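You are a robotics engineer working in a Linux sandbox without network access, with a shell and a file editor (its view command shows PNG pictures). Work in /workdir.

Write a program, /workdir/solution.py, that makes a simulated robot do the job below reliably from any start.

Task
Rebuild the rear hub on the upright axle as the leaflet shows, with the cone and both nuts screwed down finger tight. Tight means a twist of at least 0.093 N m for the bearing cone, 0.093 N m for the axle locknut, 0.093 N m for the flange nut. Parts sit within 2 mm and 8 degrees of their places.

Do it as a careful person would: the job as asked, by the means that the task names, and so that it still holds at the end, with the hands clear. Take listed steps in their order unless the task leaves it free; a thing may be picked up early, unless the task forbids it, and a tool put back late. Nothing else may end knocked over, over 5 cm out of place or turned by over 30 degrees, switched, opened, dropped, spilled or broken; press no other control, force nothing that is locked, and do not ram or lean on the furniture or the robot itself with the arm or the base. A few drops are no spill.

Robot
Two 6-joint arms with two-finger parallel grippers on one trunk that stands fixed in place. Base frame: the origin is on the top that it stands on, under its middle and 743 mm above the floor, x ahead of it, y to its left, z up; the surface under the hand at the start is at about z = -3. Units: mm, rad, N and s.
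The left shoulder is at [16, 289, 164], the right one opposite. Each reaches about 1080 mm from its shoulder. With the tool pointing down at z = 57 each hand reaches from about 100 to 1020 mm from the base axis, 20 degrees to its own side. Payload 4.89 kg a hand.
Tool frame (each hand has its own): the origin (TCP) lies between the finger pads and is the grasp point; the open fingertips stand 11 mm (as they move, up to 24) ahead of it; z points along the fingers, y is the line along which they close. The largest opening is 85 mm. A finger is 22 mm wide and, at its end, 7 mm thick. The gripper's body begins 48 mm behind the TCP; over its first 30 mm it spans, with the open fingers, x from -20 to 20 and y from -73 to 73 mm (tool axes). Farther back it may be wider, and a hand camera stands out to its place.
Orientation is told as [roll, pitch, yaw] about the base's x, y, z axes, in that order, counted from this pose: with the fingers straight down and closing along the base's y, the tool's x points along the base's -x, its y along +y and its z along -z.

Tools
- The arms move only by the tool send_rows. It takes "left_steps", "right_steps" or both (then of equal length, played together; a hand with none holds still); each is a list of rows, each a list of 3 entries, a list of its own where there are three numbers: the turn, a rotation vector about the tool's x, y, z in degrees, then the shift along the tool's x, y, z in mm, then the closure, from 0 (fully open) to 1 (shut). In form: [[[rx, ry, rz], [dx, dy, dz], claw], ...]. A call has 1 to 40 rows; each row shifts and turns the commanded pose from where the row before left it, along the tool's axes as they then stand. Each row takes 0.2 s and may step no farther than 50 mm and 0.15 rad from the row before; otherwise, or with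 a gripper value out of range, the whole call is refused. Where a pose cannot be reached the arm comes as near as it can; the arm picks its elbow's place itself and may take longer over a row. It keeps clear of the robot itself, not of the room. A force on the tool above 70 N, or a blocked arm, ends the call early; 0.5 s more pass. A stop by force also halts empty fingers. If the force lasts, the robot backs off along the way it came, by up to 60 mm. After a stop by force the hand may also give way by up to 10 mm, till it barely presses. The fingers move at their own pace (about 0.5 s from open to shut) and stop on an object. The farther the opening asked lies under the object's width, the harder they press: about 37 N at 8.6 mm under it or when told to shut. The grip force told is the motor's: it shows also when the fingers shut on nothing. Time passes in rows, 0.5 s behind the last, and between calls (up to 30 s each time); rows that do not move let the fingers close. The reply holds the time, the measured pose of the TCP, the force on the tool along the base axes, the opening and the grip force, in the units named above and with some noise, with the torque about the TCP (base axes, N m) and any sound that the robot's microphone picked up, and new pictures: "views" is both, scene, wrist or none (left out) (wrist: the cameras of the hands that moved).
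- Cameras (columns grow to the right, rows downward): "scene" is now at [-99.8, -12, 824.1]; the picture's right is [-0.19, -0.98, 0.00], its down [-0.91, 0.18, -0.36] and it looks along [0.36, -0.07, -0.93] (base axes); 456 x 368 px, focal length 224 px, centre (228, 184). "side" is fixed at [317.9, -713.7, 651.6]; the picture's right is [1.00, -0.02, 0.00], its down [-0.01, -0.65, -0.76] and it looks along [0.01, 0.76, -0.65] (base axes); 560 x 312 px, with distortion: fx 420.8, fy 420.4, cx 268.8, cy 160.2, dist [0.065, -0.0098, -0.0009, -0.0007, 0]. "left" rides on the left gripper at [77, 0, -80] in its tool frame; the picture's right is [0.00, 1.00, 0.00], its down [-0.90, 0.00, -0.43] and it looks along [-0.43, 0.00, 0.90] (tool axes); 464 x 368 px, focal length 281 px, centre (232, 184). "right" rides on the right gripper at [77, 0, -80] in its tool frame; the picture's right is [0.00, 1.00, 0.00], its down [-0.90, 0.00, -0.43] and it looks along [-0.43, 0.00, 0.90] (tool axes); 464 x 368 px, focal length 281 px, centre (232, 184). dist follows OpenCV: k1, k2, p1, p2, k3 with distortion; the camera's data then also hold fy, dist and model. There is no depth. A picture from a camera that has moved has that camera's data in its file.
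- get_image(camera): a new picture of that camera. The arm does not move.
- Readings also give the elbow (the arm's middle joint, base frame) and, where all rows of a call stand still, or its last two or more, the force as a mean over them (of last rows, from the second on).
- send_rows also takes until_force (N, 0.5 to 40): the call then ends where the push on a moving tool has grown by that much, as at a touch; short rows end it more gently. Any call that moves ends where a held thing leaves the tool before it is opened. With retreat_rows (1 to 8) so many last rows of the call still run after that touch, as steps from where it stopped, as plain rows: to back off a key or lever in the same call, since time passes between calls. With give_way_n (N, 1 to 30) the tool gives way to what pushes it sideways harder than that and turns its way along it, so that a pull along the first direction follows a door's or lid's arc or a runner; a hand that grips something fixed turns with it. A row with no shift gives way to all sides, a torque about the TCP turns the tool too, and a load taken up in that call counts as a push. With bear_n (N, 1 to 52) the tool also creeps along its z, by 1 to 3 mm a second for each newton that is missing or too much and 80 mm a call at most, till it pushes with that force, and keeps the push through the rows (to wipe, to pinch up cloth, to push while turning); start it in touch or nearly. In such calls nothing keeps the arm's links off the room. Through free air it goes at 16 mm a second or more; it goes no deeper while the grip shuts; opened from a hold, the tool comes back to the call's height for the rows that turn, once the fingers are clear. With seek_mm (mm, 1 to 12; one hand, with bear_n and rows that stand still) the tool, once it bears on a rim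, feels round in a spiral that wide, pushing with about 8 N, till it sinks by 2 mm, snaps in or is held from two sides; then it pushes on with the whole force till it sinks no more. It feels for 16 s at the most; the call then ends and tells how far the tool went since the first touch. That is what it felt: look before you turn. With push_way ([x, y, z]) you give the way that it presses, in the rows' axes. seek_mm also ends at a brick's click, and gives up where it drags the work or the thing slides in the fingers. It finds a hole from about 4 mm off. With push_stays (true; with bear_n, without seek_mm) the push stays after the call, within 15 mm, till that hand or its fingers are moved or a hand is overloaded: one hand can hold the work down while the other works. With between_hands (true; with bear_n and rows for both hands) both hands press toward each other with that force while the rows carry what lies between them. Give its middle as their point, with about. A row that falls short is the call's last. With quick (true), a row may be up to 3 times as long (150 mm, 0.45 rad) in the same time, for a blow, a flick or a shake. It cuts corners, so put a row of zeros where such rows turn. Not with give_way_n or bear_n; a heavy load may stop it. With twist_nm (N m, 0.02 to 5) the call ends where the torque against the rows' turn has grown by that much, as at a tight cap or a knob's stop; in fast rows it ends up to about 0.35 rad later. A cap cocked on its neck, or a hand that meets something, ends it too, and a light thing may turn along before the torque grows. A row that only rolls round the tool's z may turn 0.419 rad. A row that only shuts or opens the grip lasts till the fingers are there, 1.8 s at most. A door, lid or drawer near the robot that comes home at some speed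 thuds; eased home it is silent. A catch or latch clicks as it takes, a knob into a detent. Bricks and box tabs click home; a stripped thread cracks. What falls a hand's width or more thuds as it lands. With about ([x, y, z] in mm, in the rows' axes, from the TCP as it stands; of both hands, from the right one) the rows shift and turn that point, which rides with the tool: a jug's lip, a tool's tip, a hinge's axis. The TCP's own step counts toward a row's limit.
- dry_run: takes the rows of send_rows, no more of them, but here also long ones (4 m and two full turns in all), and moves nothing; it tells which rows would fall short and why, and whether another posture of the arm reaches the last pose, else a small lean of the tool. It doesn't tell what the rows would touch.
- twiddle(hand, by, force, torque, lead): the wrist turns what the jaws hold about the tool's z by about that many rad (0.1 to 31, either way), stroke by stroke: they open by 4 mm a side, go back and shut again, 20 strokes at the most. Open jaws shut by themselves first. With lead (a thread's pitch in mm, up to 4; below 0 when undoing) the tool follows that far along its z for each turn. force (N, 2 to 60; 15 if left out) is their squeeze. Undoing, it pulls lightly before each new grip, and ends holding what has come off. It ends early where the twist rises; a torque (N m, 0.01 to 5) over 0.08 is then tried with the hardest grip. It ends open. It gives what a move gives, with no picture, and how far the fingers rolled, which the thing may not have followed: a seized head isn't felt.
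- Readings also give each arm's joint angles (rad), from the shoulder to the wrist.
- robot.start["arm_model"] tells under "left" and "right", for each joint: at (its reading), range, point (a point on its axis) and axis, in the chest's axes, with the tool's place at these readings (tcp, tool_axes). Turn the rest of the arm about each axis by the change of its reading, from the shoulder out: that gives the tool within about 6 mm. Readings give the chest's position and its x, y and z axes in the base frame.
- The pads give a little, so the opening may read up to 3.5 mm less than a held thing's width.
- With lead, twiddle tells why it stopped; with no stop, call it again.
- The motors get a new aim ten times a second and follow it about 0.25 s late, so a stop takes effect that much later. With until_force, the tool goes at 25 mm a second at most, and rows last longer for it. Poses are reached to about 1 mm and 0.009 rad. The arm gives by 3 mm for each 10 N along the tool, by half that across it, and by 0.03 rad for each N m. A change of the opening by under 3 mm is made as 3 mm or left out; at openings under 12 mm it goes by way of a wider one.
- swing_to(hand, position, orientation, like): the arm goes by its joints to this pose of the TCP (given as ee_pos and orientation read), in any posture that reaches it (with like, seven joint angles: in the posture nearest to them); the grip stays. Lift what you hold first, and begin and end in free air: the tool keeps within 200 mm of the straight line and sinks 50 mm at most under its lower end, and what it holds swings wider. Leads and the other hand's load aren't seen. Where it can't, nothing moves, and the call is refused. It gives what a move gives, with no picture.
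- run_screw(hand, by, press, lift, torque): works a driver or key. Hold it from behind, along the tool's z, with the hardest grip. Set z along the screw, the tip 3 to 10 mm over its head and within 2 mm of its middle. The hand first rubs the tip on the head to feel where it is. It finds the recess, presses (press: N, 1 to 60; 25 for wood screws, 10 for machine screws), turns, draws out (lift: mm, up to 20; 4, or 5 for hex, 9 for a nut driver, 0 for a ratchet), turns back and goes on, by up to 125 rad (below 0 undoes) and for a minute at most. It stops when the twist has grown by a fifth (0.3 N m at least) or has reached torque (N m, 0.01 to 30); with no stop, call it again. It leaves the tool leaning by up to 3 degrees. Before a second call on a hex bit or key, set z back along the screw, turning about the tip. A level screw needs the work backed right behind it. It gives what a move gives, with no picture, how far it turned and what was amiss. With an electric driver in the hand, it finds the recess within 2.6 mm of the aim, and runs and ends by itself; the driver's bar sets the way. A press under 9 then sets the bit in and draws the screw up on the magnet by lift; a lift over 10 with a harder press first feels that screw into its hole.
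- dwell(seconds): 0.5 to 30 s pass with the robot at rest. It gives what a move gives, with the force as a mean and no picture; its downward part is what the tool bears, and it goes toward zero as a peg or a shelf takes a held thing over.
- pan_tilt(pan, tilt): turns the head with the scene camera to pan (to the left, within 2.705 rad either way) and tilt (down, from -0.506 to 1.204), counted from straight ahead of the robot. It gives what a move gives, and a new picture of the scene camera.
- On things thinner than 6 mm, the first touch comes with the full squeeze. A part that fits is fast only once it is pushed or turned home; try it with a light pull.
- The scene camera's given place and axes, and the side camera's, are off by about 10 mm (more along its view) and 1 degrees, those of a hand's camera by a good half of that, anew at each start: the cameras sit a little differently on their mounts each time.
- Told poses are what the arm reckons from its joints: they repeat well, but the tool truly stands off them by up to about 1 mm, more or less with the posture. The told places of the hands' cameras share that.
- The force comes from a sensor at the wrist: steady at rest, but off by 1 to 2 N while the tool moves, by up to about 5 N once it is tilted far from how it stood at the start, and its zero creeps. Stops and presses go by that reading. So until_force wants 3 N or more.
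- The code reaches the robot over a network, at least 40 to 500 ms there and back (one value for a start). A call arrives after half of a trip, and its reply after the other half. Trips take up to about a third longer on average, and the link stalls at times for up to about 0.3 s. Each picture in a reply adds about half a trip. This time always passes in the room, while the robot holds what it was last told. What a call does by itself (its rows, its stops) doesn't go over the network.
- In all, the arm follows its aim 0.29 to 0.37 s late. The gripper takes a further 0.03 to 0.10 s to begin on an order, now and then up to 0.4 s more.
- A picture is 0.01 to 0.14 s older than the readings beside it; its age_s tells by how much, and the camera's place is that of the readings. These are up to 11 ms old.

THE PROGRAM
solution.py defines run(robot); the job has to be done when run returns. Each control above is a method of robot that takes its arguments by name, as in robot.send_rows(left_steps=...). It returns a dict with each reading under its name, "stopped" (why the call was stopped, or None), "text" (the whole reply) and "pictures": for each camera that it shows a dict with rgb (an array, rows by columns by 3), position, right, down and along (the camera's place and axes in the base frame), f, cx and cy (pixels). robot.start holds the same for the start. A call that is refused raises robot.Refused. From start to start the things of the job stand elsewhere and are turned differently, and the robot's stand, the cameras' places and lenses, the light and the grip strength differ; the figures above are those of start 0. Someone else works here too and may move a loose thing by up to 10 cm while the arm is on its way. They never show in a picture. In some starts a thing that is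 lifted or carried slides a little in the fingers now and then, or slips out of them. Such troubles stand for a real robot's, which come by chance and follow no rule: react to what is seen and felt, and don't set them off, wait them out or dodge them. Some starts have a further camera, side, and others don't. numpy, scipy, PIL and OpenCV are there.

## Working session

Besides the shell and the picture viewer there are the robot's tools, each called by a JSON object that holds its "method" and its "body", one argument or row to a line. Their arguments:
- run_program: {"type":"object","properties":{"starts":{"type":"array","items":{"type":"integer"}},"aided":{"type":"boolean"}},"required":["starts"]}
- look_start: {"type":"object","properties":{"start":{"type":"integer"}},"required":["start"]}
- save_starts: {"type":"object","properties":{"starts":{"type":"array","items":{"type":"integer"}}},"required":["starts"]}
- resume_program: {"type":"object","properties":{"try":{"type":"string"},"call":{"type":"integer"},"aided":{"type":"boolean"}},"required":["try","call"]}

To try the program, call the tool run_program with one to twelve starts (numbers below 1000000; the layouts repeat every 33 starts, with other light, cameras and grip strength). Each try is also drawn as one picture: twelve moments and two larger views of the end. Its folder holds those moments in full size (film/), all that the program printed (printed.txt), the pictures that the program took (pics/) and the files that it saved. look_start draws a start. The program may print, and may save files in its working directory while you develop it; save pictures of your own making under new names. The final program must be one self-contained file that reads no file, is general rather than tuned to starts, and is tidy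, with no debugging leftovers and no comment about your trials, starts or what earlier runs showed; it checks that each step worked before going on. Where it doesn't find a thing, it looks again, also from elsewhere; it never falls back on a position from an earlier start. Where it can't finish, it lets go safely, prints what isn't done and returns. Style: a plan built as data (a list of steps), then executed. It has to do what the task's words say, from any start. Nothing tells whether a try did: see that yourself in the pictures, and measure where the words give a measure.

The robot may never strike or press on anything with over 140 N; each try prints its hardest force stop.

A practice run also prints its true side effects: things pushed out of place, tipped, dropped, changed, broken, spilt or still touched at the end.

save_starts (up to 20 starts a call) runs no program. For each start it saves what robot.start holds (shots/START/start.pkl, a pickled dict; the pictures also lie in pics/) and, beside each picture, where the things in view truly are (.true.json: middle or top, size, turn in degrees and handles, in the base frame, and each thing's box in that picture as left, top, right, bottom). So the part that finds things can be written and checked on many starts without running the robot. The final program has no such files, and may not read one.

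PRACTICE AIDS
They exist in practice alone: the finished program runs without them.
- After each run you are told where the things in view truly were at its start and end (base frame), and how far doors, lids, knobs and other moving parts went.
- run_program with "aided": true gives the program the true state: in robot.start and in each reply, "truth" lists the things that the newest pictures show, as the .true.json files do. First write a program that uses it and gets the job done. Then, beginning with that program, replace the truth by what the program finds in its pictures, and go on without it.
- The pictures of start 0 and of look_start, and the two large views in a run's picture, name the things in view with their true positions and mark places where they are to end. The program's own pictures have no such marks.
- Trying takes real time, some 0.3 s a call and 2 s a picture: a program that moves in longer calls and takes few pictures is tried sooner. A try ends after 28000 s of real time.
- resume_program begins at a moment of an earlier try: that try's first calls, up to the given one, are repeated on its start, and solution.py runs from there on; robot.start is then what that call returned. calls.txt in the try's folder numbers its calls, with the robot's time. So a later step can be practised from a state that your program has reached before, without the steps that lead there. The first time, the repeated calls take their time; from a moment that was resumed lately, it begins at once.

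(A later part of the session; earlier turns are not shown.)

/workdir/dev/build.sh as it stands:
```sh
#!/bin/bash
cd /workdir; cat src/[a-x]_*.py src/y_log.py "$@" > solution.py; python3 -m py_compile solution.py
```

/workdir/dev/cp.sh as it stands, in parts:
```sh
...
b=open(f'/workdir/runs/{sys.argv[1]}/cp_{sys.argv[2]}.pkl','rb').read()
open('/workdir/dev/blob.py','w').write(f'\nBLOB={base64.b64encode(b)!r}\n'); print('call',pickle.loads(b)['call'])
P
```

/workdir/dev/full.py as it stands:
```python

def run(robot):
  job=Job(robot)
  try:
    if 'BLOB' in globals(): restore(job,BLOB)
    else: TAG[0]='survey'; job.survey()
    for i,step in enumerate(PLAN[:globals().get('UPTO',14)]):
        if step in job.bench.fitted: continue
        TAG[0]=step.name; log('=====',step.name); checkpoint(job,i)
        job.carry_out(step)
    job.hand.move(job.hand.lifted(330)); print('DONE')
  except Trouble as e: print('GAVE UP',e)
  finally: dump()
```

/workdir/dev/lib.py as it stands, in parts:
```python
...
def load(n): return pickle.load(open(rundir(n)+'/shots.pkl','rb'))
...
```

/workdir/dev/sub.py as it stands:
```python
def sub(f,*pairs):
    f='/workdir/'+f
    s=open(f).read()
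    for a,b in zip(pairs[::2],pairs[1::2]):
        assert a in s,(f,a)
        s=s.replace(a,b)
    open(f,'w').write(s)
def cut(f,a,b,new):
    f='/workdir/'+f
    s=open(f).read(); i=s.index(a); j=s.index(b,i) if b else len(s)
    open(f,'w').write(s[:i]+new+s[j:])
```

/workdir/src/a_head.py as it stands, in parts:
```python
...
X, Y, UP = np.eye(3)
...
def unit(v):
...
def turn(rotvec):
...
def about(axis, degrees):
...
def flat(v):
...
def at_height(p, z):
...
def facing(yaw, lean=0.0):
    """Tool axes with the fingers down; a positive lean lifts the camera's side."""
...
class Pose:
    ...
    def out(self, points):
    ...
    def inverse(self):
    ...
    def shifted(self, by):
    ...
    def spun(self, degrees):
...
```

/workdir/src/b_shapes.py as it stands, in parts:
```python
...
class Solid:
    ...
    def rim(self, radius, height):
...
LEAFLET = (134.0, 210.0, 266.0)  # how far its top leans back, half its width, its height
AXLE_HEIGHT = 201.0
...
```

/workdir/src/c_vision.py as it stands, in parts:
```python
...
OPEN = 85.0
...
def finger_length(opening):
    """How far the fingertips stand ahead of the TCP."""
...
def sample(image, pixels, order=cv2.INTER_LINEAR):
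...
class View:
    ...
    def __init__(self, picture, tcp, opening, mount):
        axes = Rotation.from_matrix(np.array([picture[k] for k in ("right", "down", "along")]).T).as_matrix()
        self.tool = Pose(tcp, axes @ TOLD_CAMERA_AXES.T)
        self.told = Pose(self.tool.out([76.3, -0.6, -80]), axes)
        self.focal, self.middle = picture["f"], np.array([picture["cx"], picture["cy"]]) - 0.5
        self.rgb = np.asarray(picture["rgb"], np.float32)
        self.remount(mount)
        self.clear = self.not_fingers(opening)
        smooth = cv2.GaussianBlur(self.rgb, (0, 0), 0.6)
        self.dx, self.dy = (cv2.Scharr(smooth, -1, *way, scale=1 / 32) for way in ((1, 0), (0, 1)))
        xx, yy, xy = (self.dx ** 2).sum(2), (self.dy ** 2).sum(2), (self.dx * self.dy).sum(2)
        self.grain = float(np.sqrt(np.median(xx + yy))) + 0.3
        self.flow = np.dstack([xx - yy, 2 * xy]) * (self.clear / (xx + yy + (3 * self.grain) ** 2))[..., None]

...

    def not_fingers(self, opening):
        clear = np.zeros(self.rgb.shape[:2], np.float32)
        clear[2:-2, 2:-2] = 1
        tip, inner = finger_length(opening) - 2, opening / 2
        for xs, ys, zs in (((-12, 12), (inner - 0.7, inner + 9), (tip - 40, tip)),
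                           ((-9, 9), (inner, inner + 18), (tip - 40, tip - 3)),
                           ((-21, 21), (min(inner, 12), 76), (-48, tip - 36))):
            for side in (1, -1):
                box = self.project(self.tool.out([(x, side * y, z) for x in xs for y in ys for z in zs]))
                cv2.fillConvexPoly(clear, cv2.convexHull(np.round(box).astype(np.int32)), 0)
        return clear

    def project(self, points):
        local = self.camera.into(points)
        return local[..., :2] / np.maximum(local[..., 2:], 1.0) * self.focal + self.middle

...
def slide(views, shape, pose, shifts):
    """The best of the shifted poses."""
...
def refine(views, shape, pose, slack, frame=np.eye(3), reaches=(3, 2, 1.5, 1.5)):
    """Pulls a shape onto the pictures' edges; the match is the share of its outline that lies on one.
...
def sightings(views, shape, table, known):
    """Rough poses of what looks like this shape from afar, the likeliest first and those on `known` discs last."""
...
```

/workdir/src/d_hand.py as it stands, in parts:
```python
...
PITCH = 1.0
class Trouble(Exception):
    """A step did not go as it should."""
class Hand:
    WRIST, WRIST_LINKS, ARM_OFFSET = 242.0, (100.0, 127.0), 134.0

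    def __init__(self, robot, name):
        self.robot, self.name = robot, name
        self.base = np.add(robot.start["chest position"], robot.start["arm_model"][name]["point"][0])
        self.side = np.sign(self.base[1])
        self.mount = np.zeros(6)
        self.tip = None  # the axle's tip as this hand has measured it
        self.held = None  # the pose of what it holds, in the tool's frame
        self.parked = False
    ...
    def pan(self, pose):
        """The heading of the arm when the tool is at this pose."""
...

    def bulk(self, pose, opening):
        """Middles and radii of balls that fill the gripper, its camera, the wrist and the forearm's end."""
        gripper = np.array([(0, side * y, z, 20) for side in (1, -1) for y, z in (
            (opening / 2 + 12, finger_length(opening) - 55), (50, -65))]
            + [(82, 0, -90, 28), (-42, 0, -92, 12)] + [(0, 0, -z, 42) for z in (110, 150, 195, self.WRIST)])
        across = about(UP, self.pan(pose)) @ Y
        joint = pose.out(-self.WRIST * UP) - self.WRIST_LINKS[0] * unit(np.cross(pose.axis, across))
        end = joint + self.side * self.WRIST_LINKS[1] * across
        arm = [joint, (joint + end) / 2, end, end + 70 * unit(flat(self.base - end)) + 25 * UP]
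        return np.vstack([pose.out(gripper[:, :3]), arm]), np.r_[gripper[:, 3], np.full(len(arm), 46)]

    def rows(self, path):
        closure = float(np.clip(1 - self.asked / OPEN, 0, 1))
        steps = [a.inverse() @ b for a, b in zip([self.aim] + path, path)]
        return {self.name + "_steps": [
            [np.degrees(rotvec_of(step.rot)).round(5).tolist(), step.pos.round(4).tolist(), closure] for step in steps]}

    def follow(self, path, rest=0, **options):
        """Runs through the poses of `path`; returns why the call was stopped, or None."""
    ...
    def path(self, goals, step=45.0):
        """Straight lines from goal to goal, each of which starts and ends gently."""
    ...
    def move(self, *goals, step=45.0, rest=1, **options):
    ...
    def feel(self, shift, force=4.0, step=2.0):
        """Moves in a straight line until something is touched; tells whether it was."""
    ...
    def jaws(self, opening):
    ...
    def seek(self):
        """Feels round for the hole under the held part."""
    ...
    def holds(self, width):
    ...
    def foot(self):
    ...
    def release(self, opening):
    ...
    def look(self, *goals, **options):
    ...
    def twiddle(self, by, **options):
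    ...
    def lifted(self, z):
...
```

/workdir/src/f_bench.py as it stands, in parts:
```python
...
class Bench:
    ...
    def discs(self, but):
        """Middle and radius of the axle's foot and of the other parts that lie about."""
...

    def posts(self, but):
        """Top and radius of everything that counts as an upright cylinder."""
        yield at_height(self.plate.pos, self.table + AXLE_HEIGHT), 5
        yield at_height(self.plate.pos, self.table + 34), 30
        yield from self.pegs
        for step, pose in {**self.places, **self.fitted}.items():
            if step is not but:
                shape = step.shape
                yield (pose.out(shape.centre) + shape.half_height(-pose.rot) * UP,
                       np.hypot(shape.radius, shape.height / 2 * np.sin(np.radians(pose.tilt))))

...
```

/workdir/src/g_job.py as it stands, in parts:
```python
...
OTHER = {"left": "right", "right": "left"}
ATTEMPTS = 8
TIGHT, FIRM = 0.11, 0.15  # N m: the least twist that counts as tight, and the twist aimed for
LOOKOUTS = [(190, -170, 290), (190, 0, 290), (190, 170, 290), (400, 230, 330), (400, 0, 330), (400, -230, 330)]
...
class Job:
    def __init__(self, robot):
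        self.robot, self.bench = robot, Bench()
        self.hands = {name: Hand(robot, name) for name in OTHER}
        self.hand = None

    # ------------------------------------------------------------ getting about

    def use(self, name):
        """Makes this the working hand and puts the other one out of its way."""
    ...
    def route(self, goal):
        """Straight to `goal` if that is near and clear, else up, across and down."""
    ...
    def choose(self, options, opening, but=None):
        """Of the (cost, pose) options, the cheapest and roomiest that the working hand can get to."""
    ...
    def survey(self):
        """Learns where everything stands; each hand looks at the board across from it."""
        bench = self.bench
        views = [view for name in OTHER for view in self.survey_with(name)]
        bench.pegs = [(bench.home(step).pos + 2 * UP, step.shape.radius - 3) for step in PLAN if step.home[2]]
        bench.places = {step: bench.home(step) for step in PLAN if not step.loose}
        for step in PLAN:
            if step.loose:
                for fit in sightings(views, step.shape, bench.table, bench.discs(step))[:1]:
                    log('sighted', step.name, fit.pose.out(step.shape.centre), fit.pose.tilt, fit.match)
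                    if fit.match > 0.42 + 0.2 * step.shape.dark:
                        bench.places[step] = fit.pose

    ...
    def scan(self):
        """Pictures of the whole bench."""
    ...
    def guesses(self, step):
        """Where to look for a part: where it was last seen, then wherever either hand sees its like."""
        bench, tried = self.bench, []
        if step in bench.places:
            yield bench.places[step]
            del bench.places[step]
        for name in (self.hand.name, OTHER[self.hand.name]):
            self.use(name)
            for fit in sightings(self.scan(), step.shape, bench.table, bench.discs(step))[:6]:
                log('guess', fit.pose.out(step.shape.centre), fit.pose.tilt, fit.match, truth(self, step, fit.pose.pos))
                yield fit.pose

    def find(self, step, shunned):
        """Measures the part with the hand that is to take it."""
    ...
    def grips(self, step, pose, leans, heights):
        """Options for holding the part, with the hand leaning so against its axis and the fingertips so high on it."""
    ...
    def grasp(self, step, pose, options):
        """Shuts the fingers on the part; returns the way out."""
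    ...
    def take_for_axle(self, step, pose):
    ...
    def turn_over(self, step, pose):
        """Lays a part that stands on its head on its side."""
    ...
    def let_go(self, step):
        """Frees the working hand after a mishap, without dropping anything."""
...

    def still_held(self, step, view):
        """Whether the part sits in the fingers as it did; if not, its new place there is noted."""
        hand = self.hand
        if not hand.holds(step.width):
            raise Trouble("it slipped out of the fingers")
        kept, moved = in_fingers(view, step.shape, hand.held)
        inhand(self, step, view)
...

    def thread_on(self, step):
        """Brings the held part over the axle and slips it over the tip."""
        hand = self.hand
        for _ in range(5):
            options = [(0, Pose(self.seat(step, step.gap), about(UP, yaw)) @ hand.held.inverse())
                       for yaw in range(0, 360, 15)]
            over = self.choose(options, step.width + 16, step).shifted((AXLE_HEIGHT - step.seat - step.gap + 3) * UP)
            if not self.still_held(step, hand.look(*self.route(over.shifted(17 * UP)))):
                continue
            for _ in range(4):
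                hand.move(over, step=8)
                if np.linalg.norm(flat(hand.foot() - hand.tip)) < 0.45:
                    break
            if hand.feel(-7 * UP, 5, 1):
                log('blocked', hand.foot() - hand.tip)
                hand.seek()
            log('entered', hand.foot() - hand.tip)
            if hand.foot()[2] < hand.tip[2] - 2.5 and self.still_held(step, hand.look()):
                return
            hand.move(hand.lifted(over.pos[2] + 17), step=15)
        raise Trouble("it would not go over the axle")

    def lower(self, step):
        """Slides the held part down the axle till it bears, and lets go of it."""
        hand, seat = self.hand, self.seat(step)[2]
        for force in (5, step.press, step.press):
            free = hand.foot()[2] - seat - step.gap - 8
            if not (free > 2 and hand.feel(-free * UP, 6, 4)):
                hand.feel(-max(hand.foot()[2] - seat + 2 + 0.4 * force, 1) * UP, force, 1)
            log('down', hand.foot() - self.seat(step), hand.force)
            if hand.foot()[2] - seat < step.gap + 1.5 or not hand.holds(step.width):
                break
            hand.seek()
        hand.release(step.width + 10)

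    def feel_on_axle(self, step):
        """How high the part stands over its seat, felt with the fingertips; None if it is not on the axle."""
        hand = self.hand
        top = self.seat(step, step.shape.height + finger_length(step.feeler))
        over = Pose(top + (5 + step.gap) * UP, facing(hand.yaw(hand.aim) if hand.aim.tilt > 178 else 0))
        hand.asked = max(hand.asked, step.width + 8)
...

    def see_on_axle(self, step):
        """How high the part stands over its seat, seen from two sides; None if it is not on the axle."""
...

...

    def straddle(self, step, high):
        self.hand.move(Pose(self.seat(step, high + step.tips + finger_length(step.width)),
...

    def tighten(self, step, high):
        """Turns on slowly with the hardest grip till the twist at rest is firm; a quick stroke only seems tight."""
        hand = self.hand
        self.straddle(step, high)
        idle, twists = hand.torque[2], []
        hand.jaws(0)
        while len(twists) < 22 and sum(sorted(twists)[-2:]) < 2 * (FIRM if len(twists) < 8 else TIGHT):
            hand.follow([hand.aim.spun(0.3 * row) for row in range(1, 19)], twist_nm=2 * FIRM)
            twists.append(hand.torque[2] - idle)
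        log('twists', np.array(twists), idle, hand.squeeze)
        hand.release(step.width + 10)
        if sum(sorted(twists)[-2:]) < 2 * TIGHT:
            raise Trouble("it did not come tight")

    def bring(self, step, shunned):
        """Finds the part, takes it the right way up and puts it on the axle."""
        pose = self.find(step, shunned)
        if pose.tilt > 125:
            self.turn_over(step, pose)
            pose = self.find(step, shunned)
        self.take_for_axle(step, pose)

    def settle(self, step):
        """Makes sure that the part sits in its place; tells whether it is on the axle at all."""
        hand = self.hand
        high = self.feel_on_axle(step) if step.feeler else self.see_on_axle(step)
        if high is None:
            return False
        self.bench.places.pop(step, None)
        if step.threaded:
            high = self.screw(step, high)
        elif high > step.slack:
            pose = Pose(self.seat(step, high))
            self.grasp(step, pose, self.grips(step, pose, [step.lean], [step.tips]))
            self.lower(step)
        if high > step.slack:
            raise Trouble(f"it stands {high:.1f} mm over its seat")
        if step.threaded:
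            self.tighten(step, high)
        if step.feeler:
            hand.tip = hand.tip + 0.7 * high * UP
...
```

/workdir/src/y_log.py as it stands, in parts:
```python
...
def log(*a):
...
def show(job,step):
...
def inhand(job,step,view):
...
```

{"method": "resume_program", "body": {
  "try": "024_start9",
  "call": 218,
  "aided": true
}}

```text
start 9: the program ran to its end; ended at 846 s after 62 calls; force stops 0; side effects: none; picture: runs/026_start9/film.png
truly, at the start (base frame, mm): hub shell middle [420.0, 279.0, 42.0], turned -95.0 degrees; freehub body middle [525.0, 261.0, 11.0], turned -176.0 degrees; wide shim middle [326.0, 297.0, 11.0], turned -95.0 degrees; ball cage middle [320.0, 226.0, 14.0], turned -95.0 degrees; dust seal middle [314.0, 160.0, 13.0], turned -95.0 degrees; ball cage middle [374.0, -107.0, 14.0], turned -90.0 degrees; dust seal middle [373.0, -243.0, 13.0], turned -90.0 degrees; axle spacer middle [314.0, -107.0, 14.0], turned -90.0 degrees; thin washer middle [314.0, -175.0, 11.0], turned -90.0 degrees; thin washer middle [313.0, -243.0, 11.0], turned -90.0 degrees; serrated washer middle [254.0, -175.0, 12.0], turned -90.0 degrees; bearing cone middle [214.0, -118.0, 2.0], turned -76.0 degrees; axle locknut middle [254.0, -107.0, 13.0], turned -90.0 degrees; flange nut middle [253.0, -243.0, 16.0], turned -90.0 degrees; hub leaflet middle [598.0, -46.0, 126.0], turned -95.0 degrees; shell board middle [370.0, 223.0, 3.0], turned -95.0 degrees
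truly, at the end (base frame, mm): hub shell middle [337.0, 25.0, 80.0], turned -142.0 degrees; freehub body middle [337.0, 25.0, 130.0], turned 175.0 degrees; wide shim middle [337.0, 25.0, 111.0], turned -117.0 degrees; ball cage middle [338.0, 24.0, 142.0], turned -124.0 degrees; dust seal middle [373.0, -243.0, 13.0], turned -90.0 degrees; axle spacer middle [314.0, -107.0, 14.0], turned -90.0 degrees; thin washer middle [314.0, -175.0, 11.0], turned -90.0 degrees; thin washer middle [313.0, -243.0, 11.0], turned -90.0 degrees; serrated washer middle [254.0, -175.0, 12.0], turned -90.0 degrees; bearing cone middle [337.0, 25.0, 151.0], turned -166.0 degrees; axle locknut middle [254.0, -107.0, 13.0], turned -90.0 degrees; flange nut middle [253.0, -243.0, 16.0], turned -90.0 degrees; axle stand middle [337.0, 25.0, 94.0], turned -97.0 degrees; nut board middle [314.0, -175.0, 3.0], turned -90.0 degrees; shell board middle [370.0, 223.0, 3.0], turned -95.0 degrees; hub leaflet middle [598.0, -46.0, 126.0], turned -95.0 degrees
[-105.0, -155.0, -117.0] -44.6907080202042
0.15 [-124.0, -156.0, -118.0] [337.1  24.1 176.8] 706.1 ['fingers rolled: 0.017', 'stopped: the twist at the wrist rose to the torque asked for']
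0.2 [-133.0, -158.0, -120.0] [337.2  24.2 176.8] 722.9 ['fingers rolled: 0.733', 'stopped: the twist at the wrist rose to the torque asked for']
0.3 [-139.0, -162.0, -123.0] [337.1  24.1 177. ] 743.7 ['fingers rolled: 3.002']
0.5 [-142.0, -165.0, -126.0] [337.2  24.4 177.2] 763.6 ['fingers rolled: 3.002']
36 0.17 15.9 -144.0 -166.0 -126.0 
25 0.15 16.5 -147.0 -169.0 -129.0 
15 0.12 16.5 -148.0 -170.0 -130.0 
6 0.07 16.5 -149.0 -171.0 -130.0 
-5 0.17 16.5 -151.0 -173.0 -132.0 
-15 0.14 16.5 -153.0 -174.0 -133.0 
-25 0.09 16.5 -154.0 -175.0 -134.0 
-35 0.16 15.9 -154.0 -175.0 -134.0 
-44 0.14 16.5 -157.0 -177.0 -136.0 
-54 0.13 16.5 -158.0 -179.0 -137.0 
44 -0.06 16.5 -158.0 -179.0 -137.0 stopped in row 3 (left hand): the torque grew by the amount asked; the commanded pose is n
43 -0.08 16.5 -159.0 -179.0 -137.0 stopped in row 3 (left hand): the torque grew by the amount asked; the commanded pose is n
43 -0.07 16.5 -159.0 -179.0 -137.0 stopped in row 3 (left hand): the torque grew by the amount asked; the commanded pose is n
33 0.14 16.8 -160.0 180.0 -138.0 
23 0.1 16.5 -160.0 180.0 -138.0 
13 0.19 16.5 -162.0 178.0 -139.0 
3 0.14 16.8 -163.0 177.0 -140.0 
-7 0.07 16.5 -163.0 177.0 -140.0 
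-17 0.16 16.5 -164.0 177.0 -141.0 
-26 0.17 16.5 -166.0 175.0 -142.0 
[-166.0, 175.0, -142.0]
```

```bash
cd /workdir && cat > /tmp/e.py <<'P'
import sys; sys.path.insert(0,'/workdir/dev')
from sub import *
sub('src/d_hand.py',
'''    WRIST, WRIST_LINKS, ARM_OFFSET = 242.0, (100.0, 127.0), 134.0
''','''    WRIST, WRIST_LINKS, ARM_OFFSET, UPPER_ARM, FOREARM = 242.0, (100.0, 127.0), 134.0, 425.0, 392.0
''',
'''the wrist and the forearm's end."""''','''the wrist and the forearm."""''',
'''        arm = [joint, (joint + end) / 2, end, end + 70 * unit(flat(self.base - end)) + 25 * UP]
''','''        span = np.linalg.norm(end - self.base)
        rise = np.arccos(min(1, (span ** 2 + self.UPPER_ARM ** 2 - self.FOREARM ** 2) / (2 * span * self.UPPER_ARM)))
        elbow = self.base + self.UPPER_ARM * turn(-rise * across) @ unit(end - self.base)
        arm = [joint, (joint + end) / 2, *np.linspace(end, elbow, 14)]
''')
cut('src/c_vision.py','''        self.clear = self.not_fingers(opening)''','''        smooth =''','''        self.clear = np.pad(np.ones(np.subtract(self.rgb.shape[:2], 4), np.float32), 2)
        self.ignore_fingers(opening)
''')
cut('src/c_vision.py','''    def not_fingers''','''    def project''','''    def ignore(self, corners):
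        """Leaves out the part of the picture that a convex thing covers."""
        cv2.fillConvexPoly(self.clear, cv2.convexHull(np.round(self.project(corners)).astype(np.int32)), 0)

    def ignore_fingers(self, opening):
        tip, inner = finger_length(opening) - 2, opening / 2
        for xs, ys, zs in (((-12, 12), (inner - 0.7, inner + 9), (tip - 40, tip)),
                           ((-9, 9), (inner, inner + 18), (tip - 40, tip - 3)),
                           ((-21, 21), (min(inner, 12), 76), (-48, tip - 36))):
            for side in (1, -1):
                self.ignore(self.tool.out([(x, side * y, z) for x in xs for y in ys for z in zs]))

    def colours(self, points):
        return np.sqrt(sample(cv2.GaussianBlur(self.rgb, (0, 0), 1.0), self.project(points)[None])[0])

''')
sub('src/f_bench.py','''    def posts(self, but):''','''    def sightings(self, views, step):
        depth, half, height = LEAFLET
        for view in views:
            view.ignore(self.leaflet.out([(up * depth, side * half, up * height) for up in (0, 1) for side in (1, -1)]))
        return sightings(views, step.shape, self.table, self.discs(step))

    def posts(self, but):''')
g='src/g_job.py'
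sub(g,'sightings(views, step.shape, bench.table, bench.discs(step))','bench.sightings(views, step)',
'sightings(self.scan(), step.shape, bench.table, bench.discs(step))','bench.sightings(self.scan(), step)',
'bench, tried = self.bench, []','bench = self.bench')
cut(g,'''    def still_held''','''    def feel_on_axle''','''    def thread_on(self, step):
        """Brings the held part over the axle and slips it over the tip."""
        hand = self.hand
        options = [(0, Pose(self.seat(step, step.gap), about(UP, yaw)) @ hand.held.inverse())
                   for yaw in range(0, 360, 15)]
        over = self.choose(options, step.width + 16, step).shifted((AXLE_HEIGHT - step.seat - step.gap + 3) * UP)
        inhand(self, step, hand.look(*self.route(over.shifted(17 * UP))))
        for _ in range(2):
            for _ in range(4):
                hand.move(over, step=8)
                if np.linalg.norm(flat(hand.foot() - hand.tip)) < 0.45:
                    break
            if not hand.holds(step.width):
                raise Trouble("it slipped out of the fingers")
            if hand.feel(-8 * UP, 5, 1):
                log('blocked', hand.foot() - hand.tip)
                hand.seek()
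            log('entered', hand.foot() - hand.tip)
            inhand(self, step, hand.look())
            if hand.foot()[2] < hand.tip[2] - 2.5:
                return
            hand.move(hand.lifted(over.pos[2] + 10), step=15)
        raise Trouble("it would not go over the axle")

    def lower(self, step):
        """Slides the held part down the axle till it bears, and lets go of it."""
        hand = self.hand
        seat = at_height(hand.foot(), self.seat(step)[2])

        def high():
            return hand.foot()[2] - seat[2]

        for force in (5, step.press, step.press, step.press):
            stages = [level for level in (step.gap + 25, step.gap + 11) if level < high() - 3]
            if not any(hand.feel(seat + level * UP - hand.foot(), 6, 4) for level in stages):
                hand.feel(-max(high() + 2 + 0.4 * force, 1) * UP, force, 1)
            log('down', hand.foot() - self.seat(step), hand.force)
            if high() < step.gap + 1.5 or not hand.holds(step.width):
                break
            hand.seek()
        hand.release(step.width + 10)

''')
cut(g,'''    def see_on_axle''','''    def straddle''','''    def axle_views(self, step):
        """Pictures of the axle from two sides, taken in the same way throughout a step."""
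        self.use(OTHER[step.board])
        hand = self.hand
        hand.move(hand.lifted(hand.tip[2] + hand.depth(hand.aim) + 12))
        hand.asked = OPEN
        return [hand.look(*self.route(Pose(hand.tip + 42 * UP, facing(yaw)) @ Pose(15 * X))) for yaw in (-45, 45)]

    def see_on_axle(self, step, before):
        """How high the part stands over its seat, seen from two sides; None if its seat looks as it did before."""
        shape, seat, views = step.shape, Pose(self.seat(step)), self.axle_views(step)
        face = seat.out(shape.rim(0.75 * shape.radius, 0.85 * shape.height)[0])
        change = [np.abs(new.colours(face) - old.colours(face)).max(1).mean() for new, old in zip(views, before)]
        fit = slide(views, shape, seat, np.arange(-2, 14, 0.5)[:, None] * UP)
        fit = refine(views, shape, fit.pose, [1, 1, 1, 0, 0, 0], reaches=(2, 1.5, 1.5))
        log('seen', fit.pose.pos - seat.pos, fit.match, 'change', np.array(change), views[0].index, before[0].index)
        return (fit.pose.pos - seat.pos)[2] if fit.match > 0.15 else None

    def screw(self, step, high):
        """Runs a threaded part down to its seat; returns how high it then stands."""
        hand = self.hand
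        for _ in range(8):
            self.straddle(step, high + 1)
            stopped = "stopped:" in hand.twiddle(float(np.clip(2 * np.pi / PITCH * (high + 1), 6, 16)), torque=FIRM)
            was, high = high, self.feel_on_axle(step)
            if high is None:
                raise Trouble("it came off the axle")
            if high < step.slack and (stopped or was - high < 0.4):
                break
        return high

''')
cut(g,'''    def tighten''',None,'''    def tighten(self, step, high):
        """Turns on slowly with the hardest grip and measures the twist; a quick stroke only seems tight."""
        hand = self.hand
        self.straddle(step, high)
        idle, twists = hand.torque[2], [0, 0]
        hand.jaws(0)
        while len(twists) < 24 and sorted(twists)[-2] < FIRM:
            hand.follow([hand.aim.spun(0.5 * row) for row in range(1, 11)])
            twists.append(hand.torque[2] - idle)
        log('twists', np.array(twists[2:]), idle, hand.squeeze)
        hand.release(step.width + 10)
        if sorted(twists)[-2] < TIGHT:
            raise Trouble("it did not come tight")

    def fetch(self, step, shunned):
        """Finds the part and takes it so that it can go on the axle the right way up."""
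        pose = self.find(step, shunned)
        if pose.tilt > 125:
            self.turn_over(step, pose)
            pose = self.find(step, shunned)
        self.take_for_axle(step, pose)

    def settle(self, step, before):
        """Makes sure that the part sits in its place; tells whether it is on the axle at all."""
        high = self.feel_on_axle(step) if step.feeler else self.see_on_axle(step, before)
        if high is None:
            return False
        hand = self.hand
        self.bench.places.pop(step, None)
        if step.threaded:
            high = self.screw(step, high)
        elif high > step.slack:
            pose = Pose(self.seat(step, high))
            self.grasp(step, pose, self.grips(step, pose, [step.lean], [step.tips]))
            self.lower(step)
        if high > step.slack:
            raise Trouble(f"it stands {high:.1f} mm over its seat")
        if step.threaded:
            self.tighten(step, high)
        if step.feeler:
            hand.tip = hand.tip + 0.7 * high * UP
        self.bench.fitted[step] = Pose(self.seat(step))
        hand.look(hand.lifted(hand.tip[2] + 42)); show(self, step)
        return True

    def carry_out(self, step):
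        taken, shunned, reason = False, None, "it did not stay on the axle"
        before = None if step.feeler else self.axle_views(step)
        for _ in range(ATTEMPTS):
            try:
                if not taken:
                    self.fetch(step, shunned)
                    taken = True
                    self.thread_on(step)
                    self.lower(step)
                if self.settle(step, before):
                    return
                taken = False
            except (Trouble, self.robot.Refused) as trouble:
                print(f"{step.name}: {str(trouble)[:40]}"); log('TROUBLE', trouble)
                reason, shunned = str(trouble), self.hand.name if isinstance(trouble, OutOfReach) else None
                with suppress(Trouble):
                    self.let_go(step)
        raise Trouble(reason)

''')
sub(g,'TIGHT, FIRM = 0.11, 0.15','TIGHT, FIRM = 0.11, 0.17')
P
python3 /tmp/e.py && dev/build.sh dev/full.py && cd dev && python3 - <<'P'
from lib import *
s=pickle.load(open('../shots/0/start.pkl','rb'))
class R: start=s
for n in ('left','right'):
    h=Hand(R,n); print(h.bulk(h.pose,85)[0][-1], s[n+'_elbow'])
p=Pose(np.array([217.5,210.2,70]),facing(84,-36))
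m,r=h.bulk(p,37); print((np.linalg.norm(m-[273,6,198],axis=1)-r).round())
P
```

```text
[123.76 393.75 583.56] [122.9, 390.9, 583.0]
[  63.1  -414.32  589.15] [63.2, -413.0, 589.0]
[211. 197. 190. 158. 122. 183. 116.  91.  75.  74.  69.  28.  30.  52.  77. 104. 132. 161. 190. 219. 248. 278. 308. 337. 367. 397.]
```

```bash
cd /workdir/dev && ls ../runs/024_start0/film | head -20; python3 - <<'P'
from lib import *
s=pickle.load(open('../shots/0/start.pkl','rb'))
class R: start=s
h=Hand(R,'right')
p=Pose(np.array([217.5,210.2,70]),facing(84,-36))
m,r=h.bulk(p,37); print(m[9:16].round())
import glob
fs=sorted(glob.glob('../runs/024_start0/film/*'))
ims=[cv2.resize(cv2.imread(f)[30:230,80:380],None,fx=2.2,fy=2.2,interpolation=cv2.INTER_CUBIC) for f in fs[8:10]]
cv2.imwrite('/tmp/a.png',np.hstack(ims))
P
```

```text
00_0s.png
01_20s.png
02_37s.png
03_65s.png
04_111s.png
05_127s.png
06_158s.png
07_177s.png
08_213s.png
09_257s.png
10_295s.png
11_345s.png
[[ 203.   69.  266.]
 [ 159.   -3.  211.]
 [ 213.  -36.  211.]
 [ 267.  -69.  211.]
 [ 259.  -83.  236.]
 [ 250.  -97.  262.]
 [ 242. -110.  287.]]
```

View /tmp/a.png

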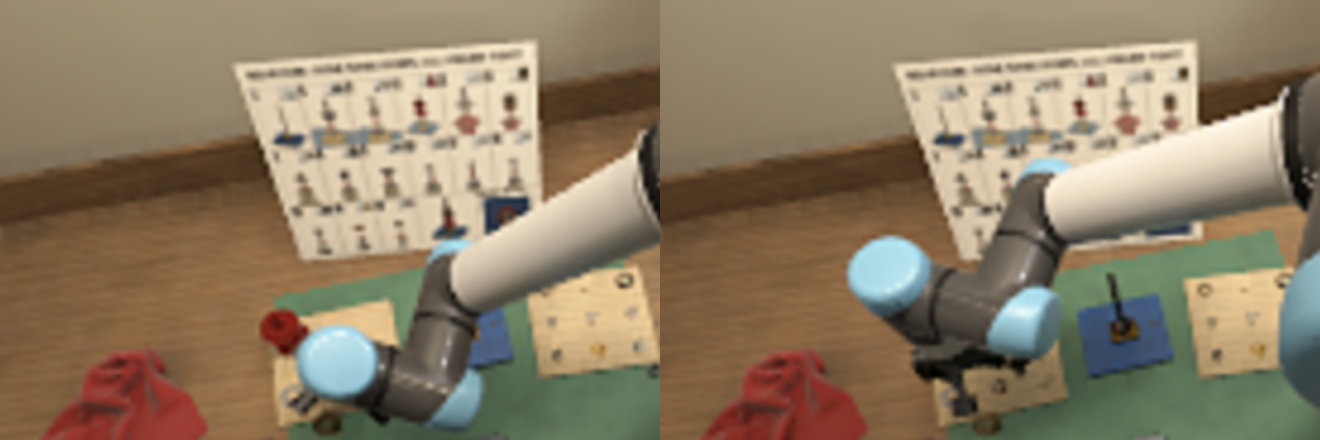

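```bash
cd /workdir && cat > /tmp/e.py <<'P'
import sys; sys.path.insert(0,'/workdir/dev')
from sub import *
cut('src/d_hand.py','''    def bulk''','''    def rows''','''    def links(self, pose):
        """The corners of the arm's middle line, from the wrist to the elbow."""
        wrist, across = pose.out(-self.WRIST * UP), about(UP, self.pan(pose)) @ Y
        joint = wrist - self.WRIST_LINKS[0] * unit(np.cross(pose.axis, across))
        end = joint + self.side * self.WRIST_LINKS[1] * across
        span = np.linalg.norm(end - self.base)
        rise = np.arccos(min(1, (span ** 2 + self.UPPER_ARM ** 2 - self.FOREARM ** 2) / (2 * span * self.UPPER_ARM)))
        return [wrist, joint, end, self.base + self.UPPER_ARM * turn(-rise * across) @ unit(end - self.base)]

    def bulk(self, pose, opening):
        """Middles and radii of balls that fill the gripper, its camera, and with some margin the wrist and forearm."""
        gripper = np.array([(0, side * y, z, 20) for side in (1, -1) for y, z in (
            (opening / 2 + 12, finger_length(opening) - 55), (50, -65))]
            + [(82, 0, -90, 28), (-42, 0, -92, 12)] + [(0, 0, -z, 42) for z in (110, 150, 195)])
        links = self.links(pose)
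        arm = np.vstack([np.linspace(a, b, count, endpoint=False) for a, b, count in zip(links, links[1:], (3, 4, 12))])
        return np.vstack([pose.out(gripper[:, :3]), arm]), np.r_[gripper[:, 3], np.full(len(arm), 62)]

''')
g='src/g_job.py'
sub(g,'''        self.hand = None

''','''        self.hand = None

''')
P
python3 /tmp/e.py && dev/build.sh dev/full.py
```

```text
(no output)
```

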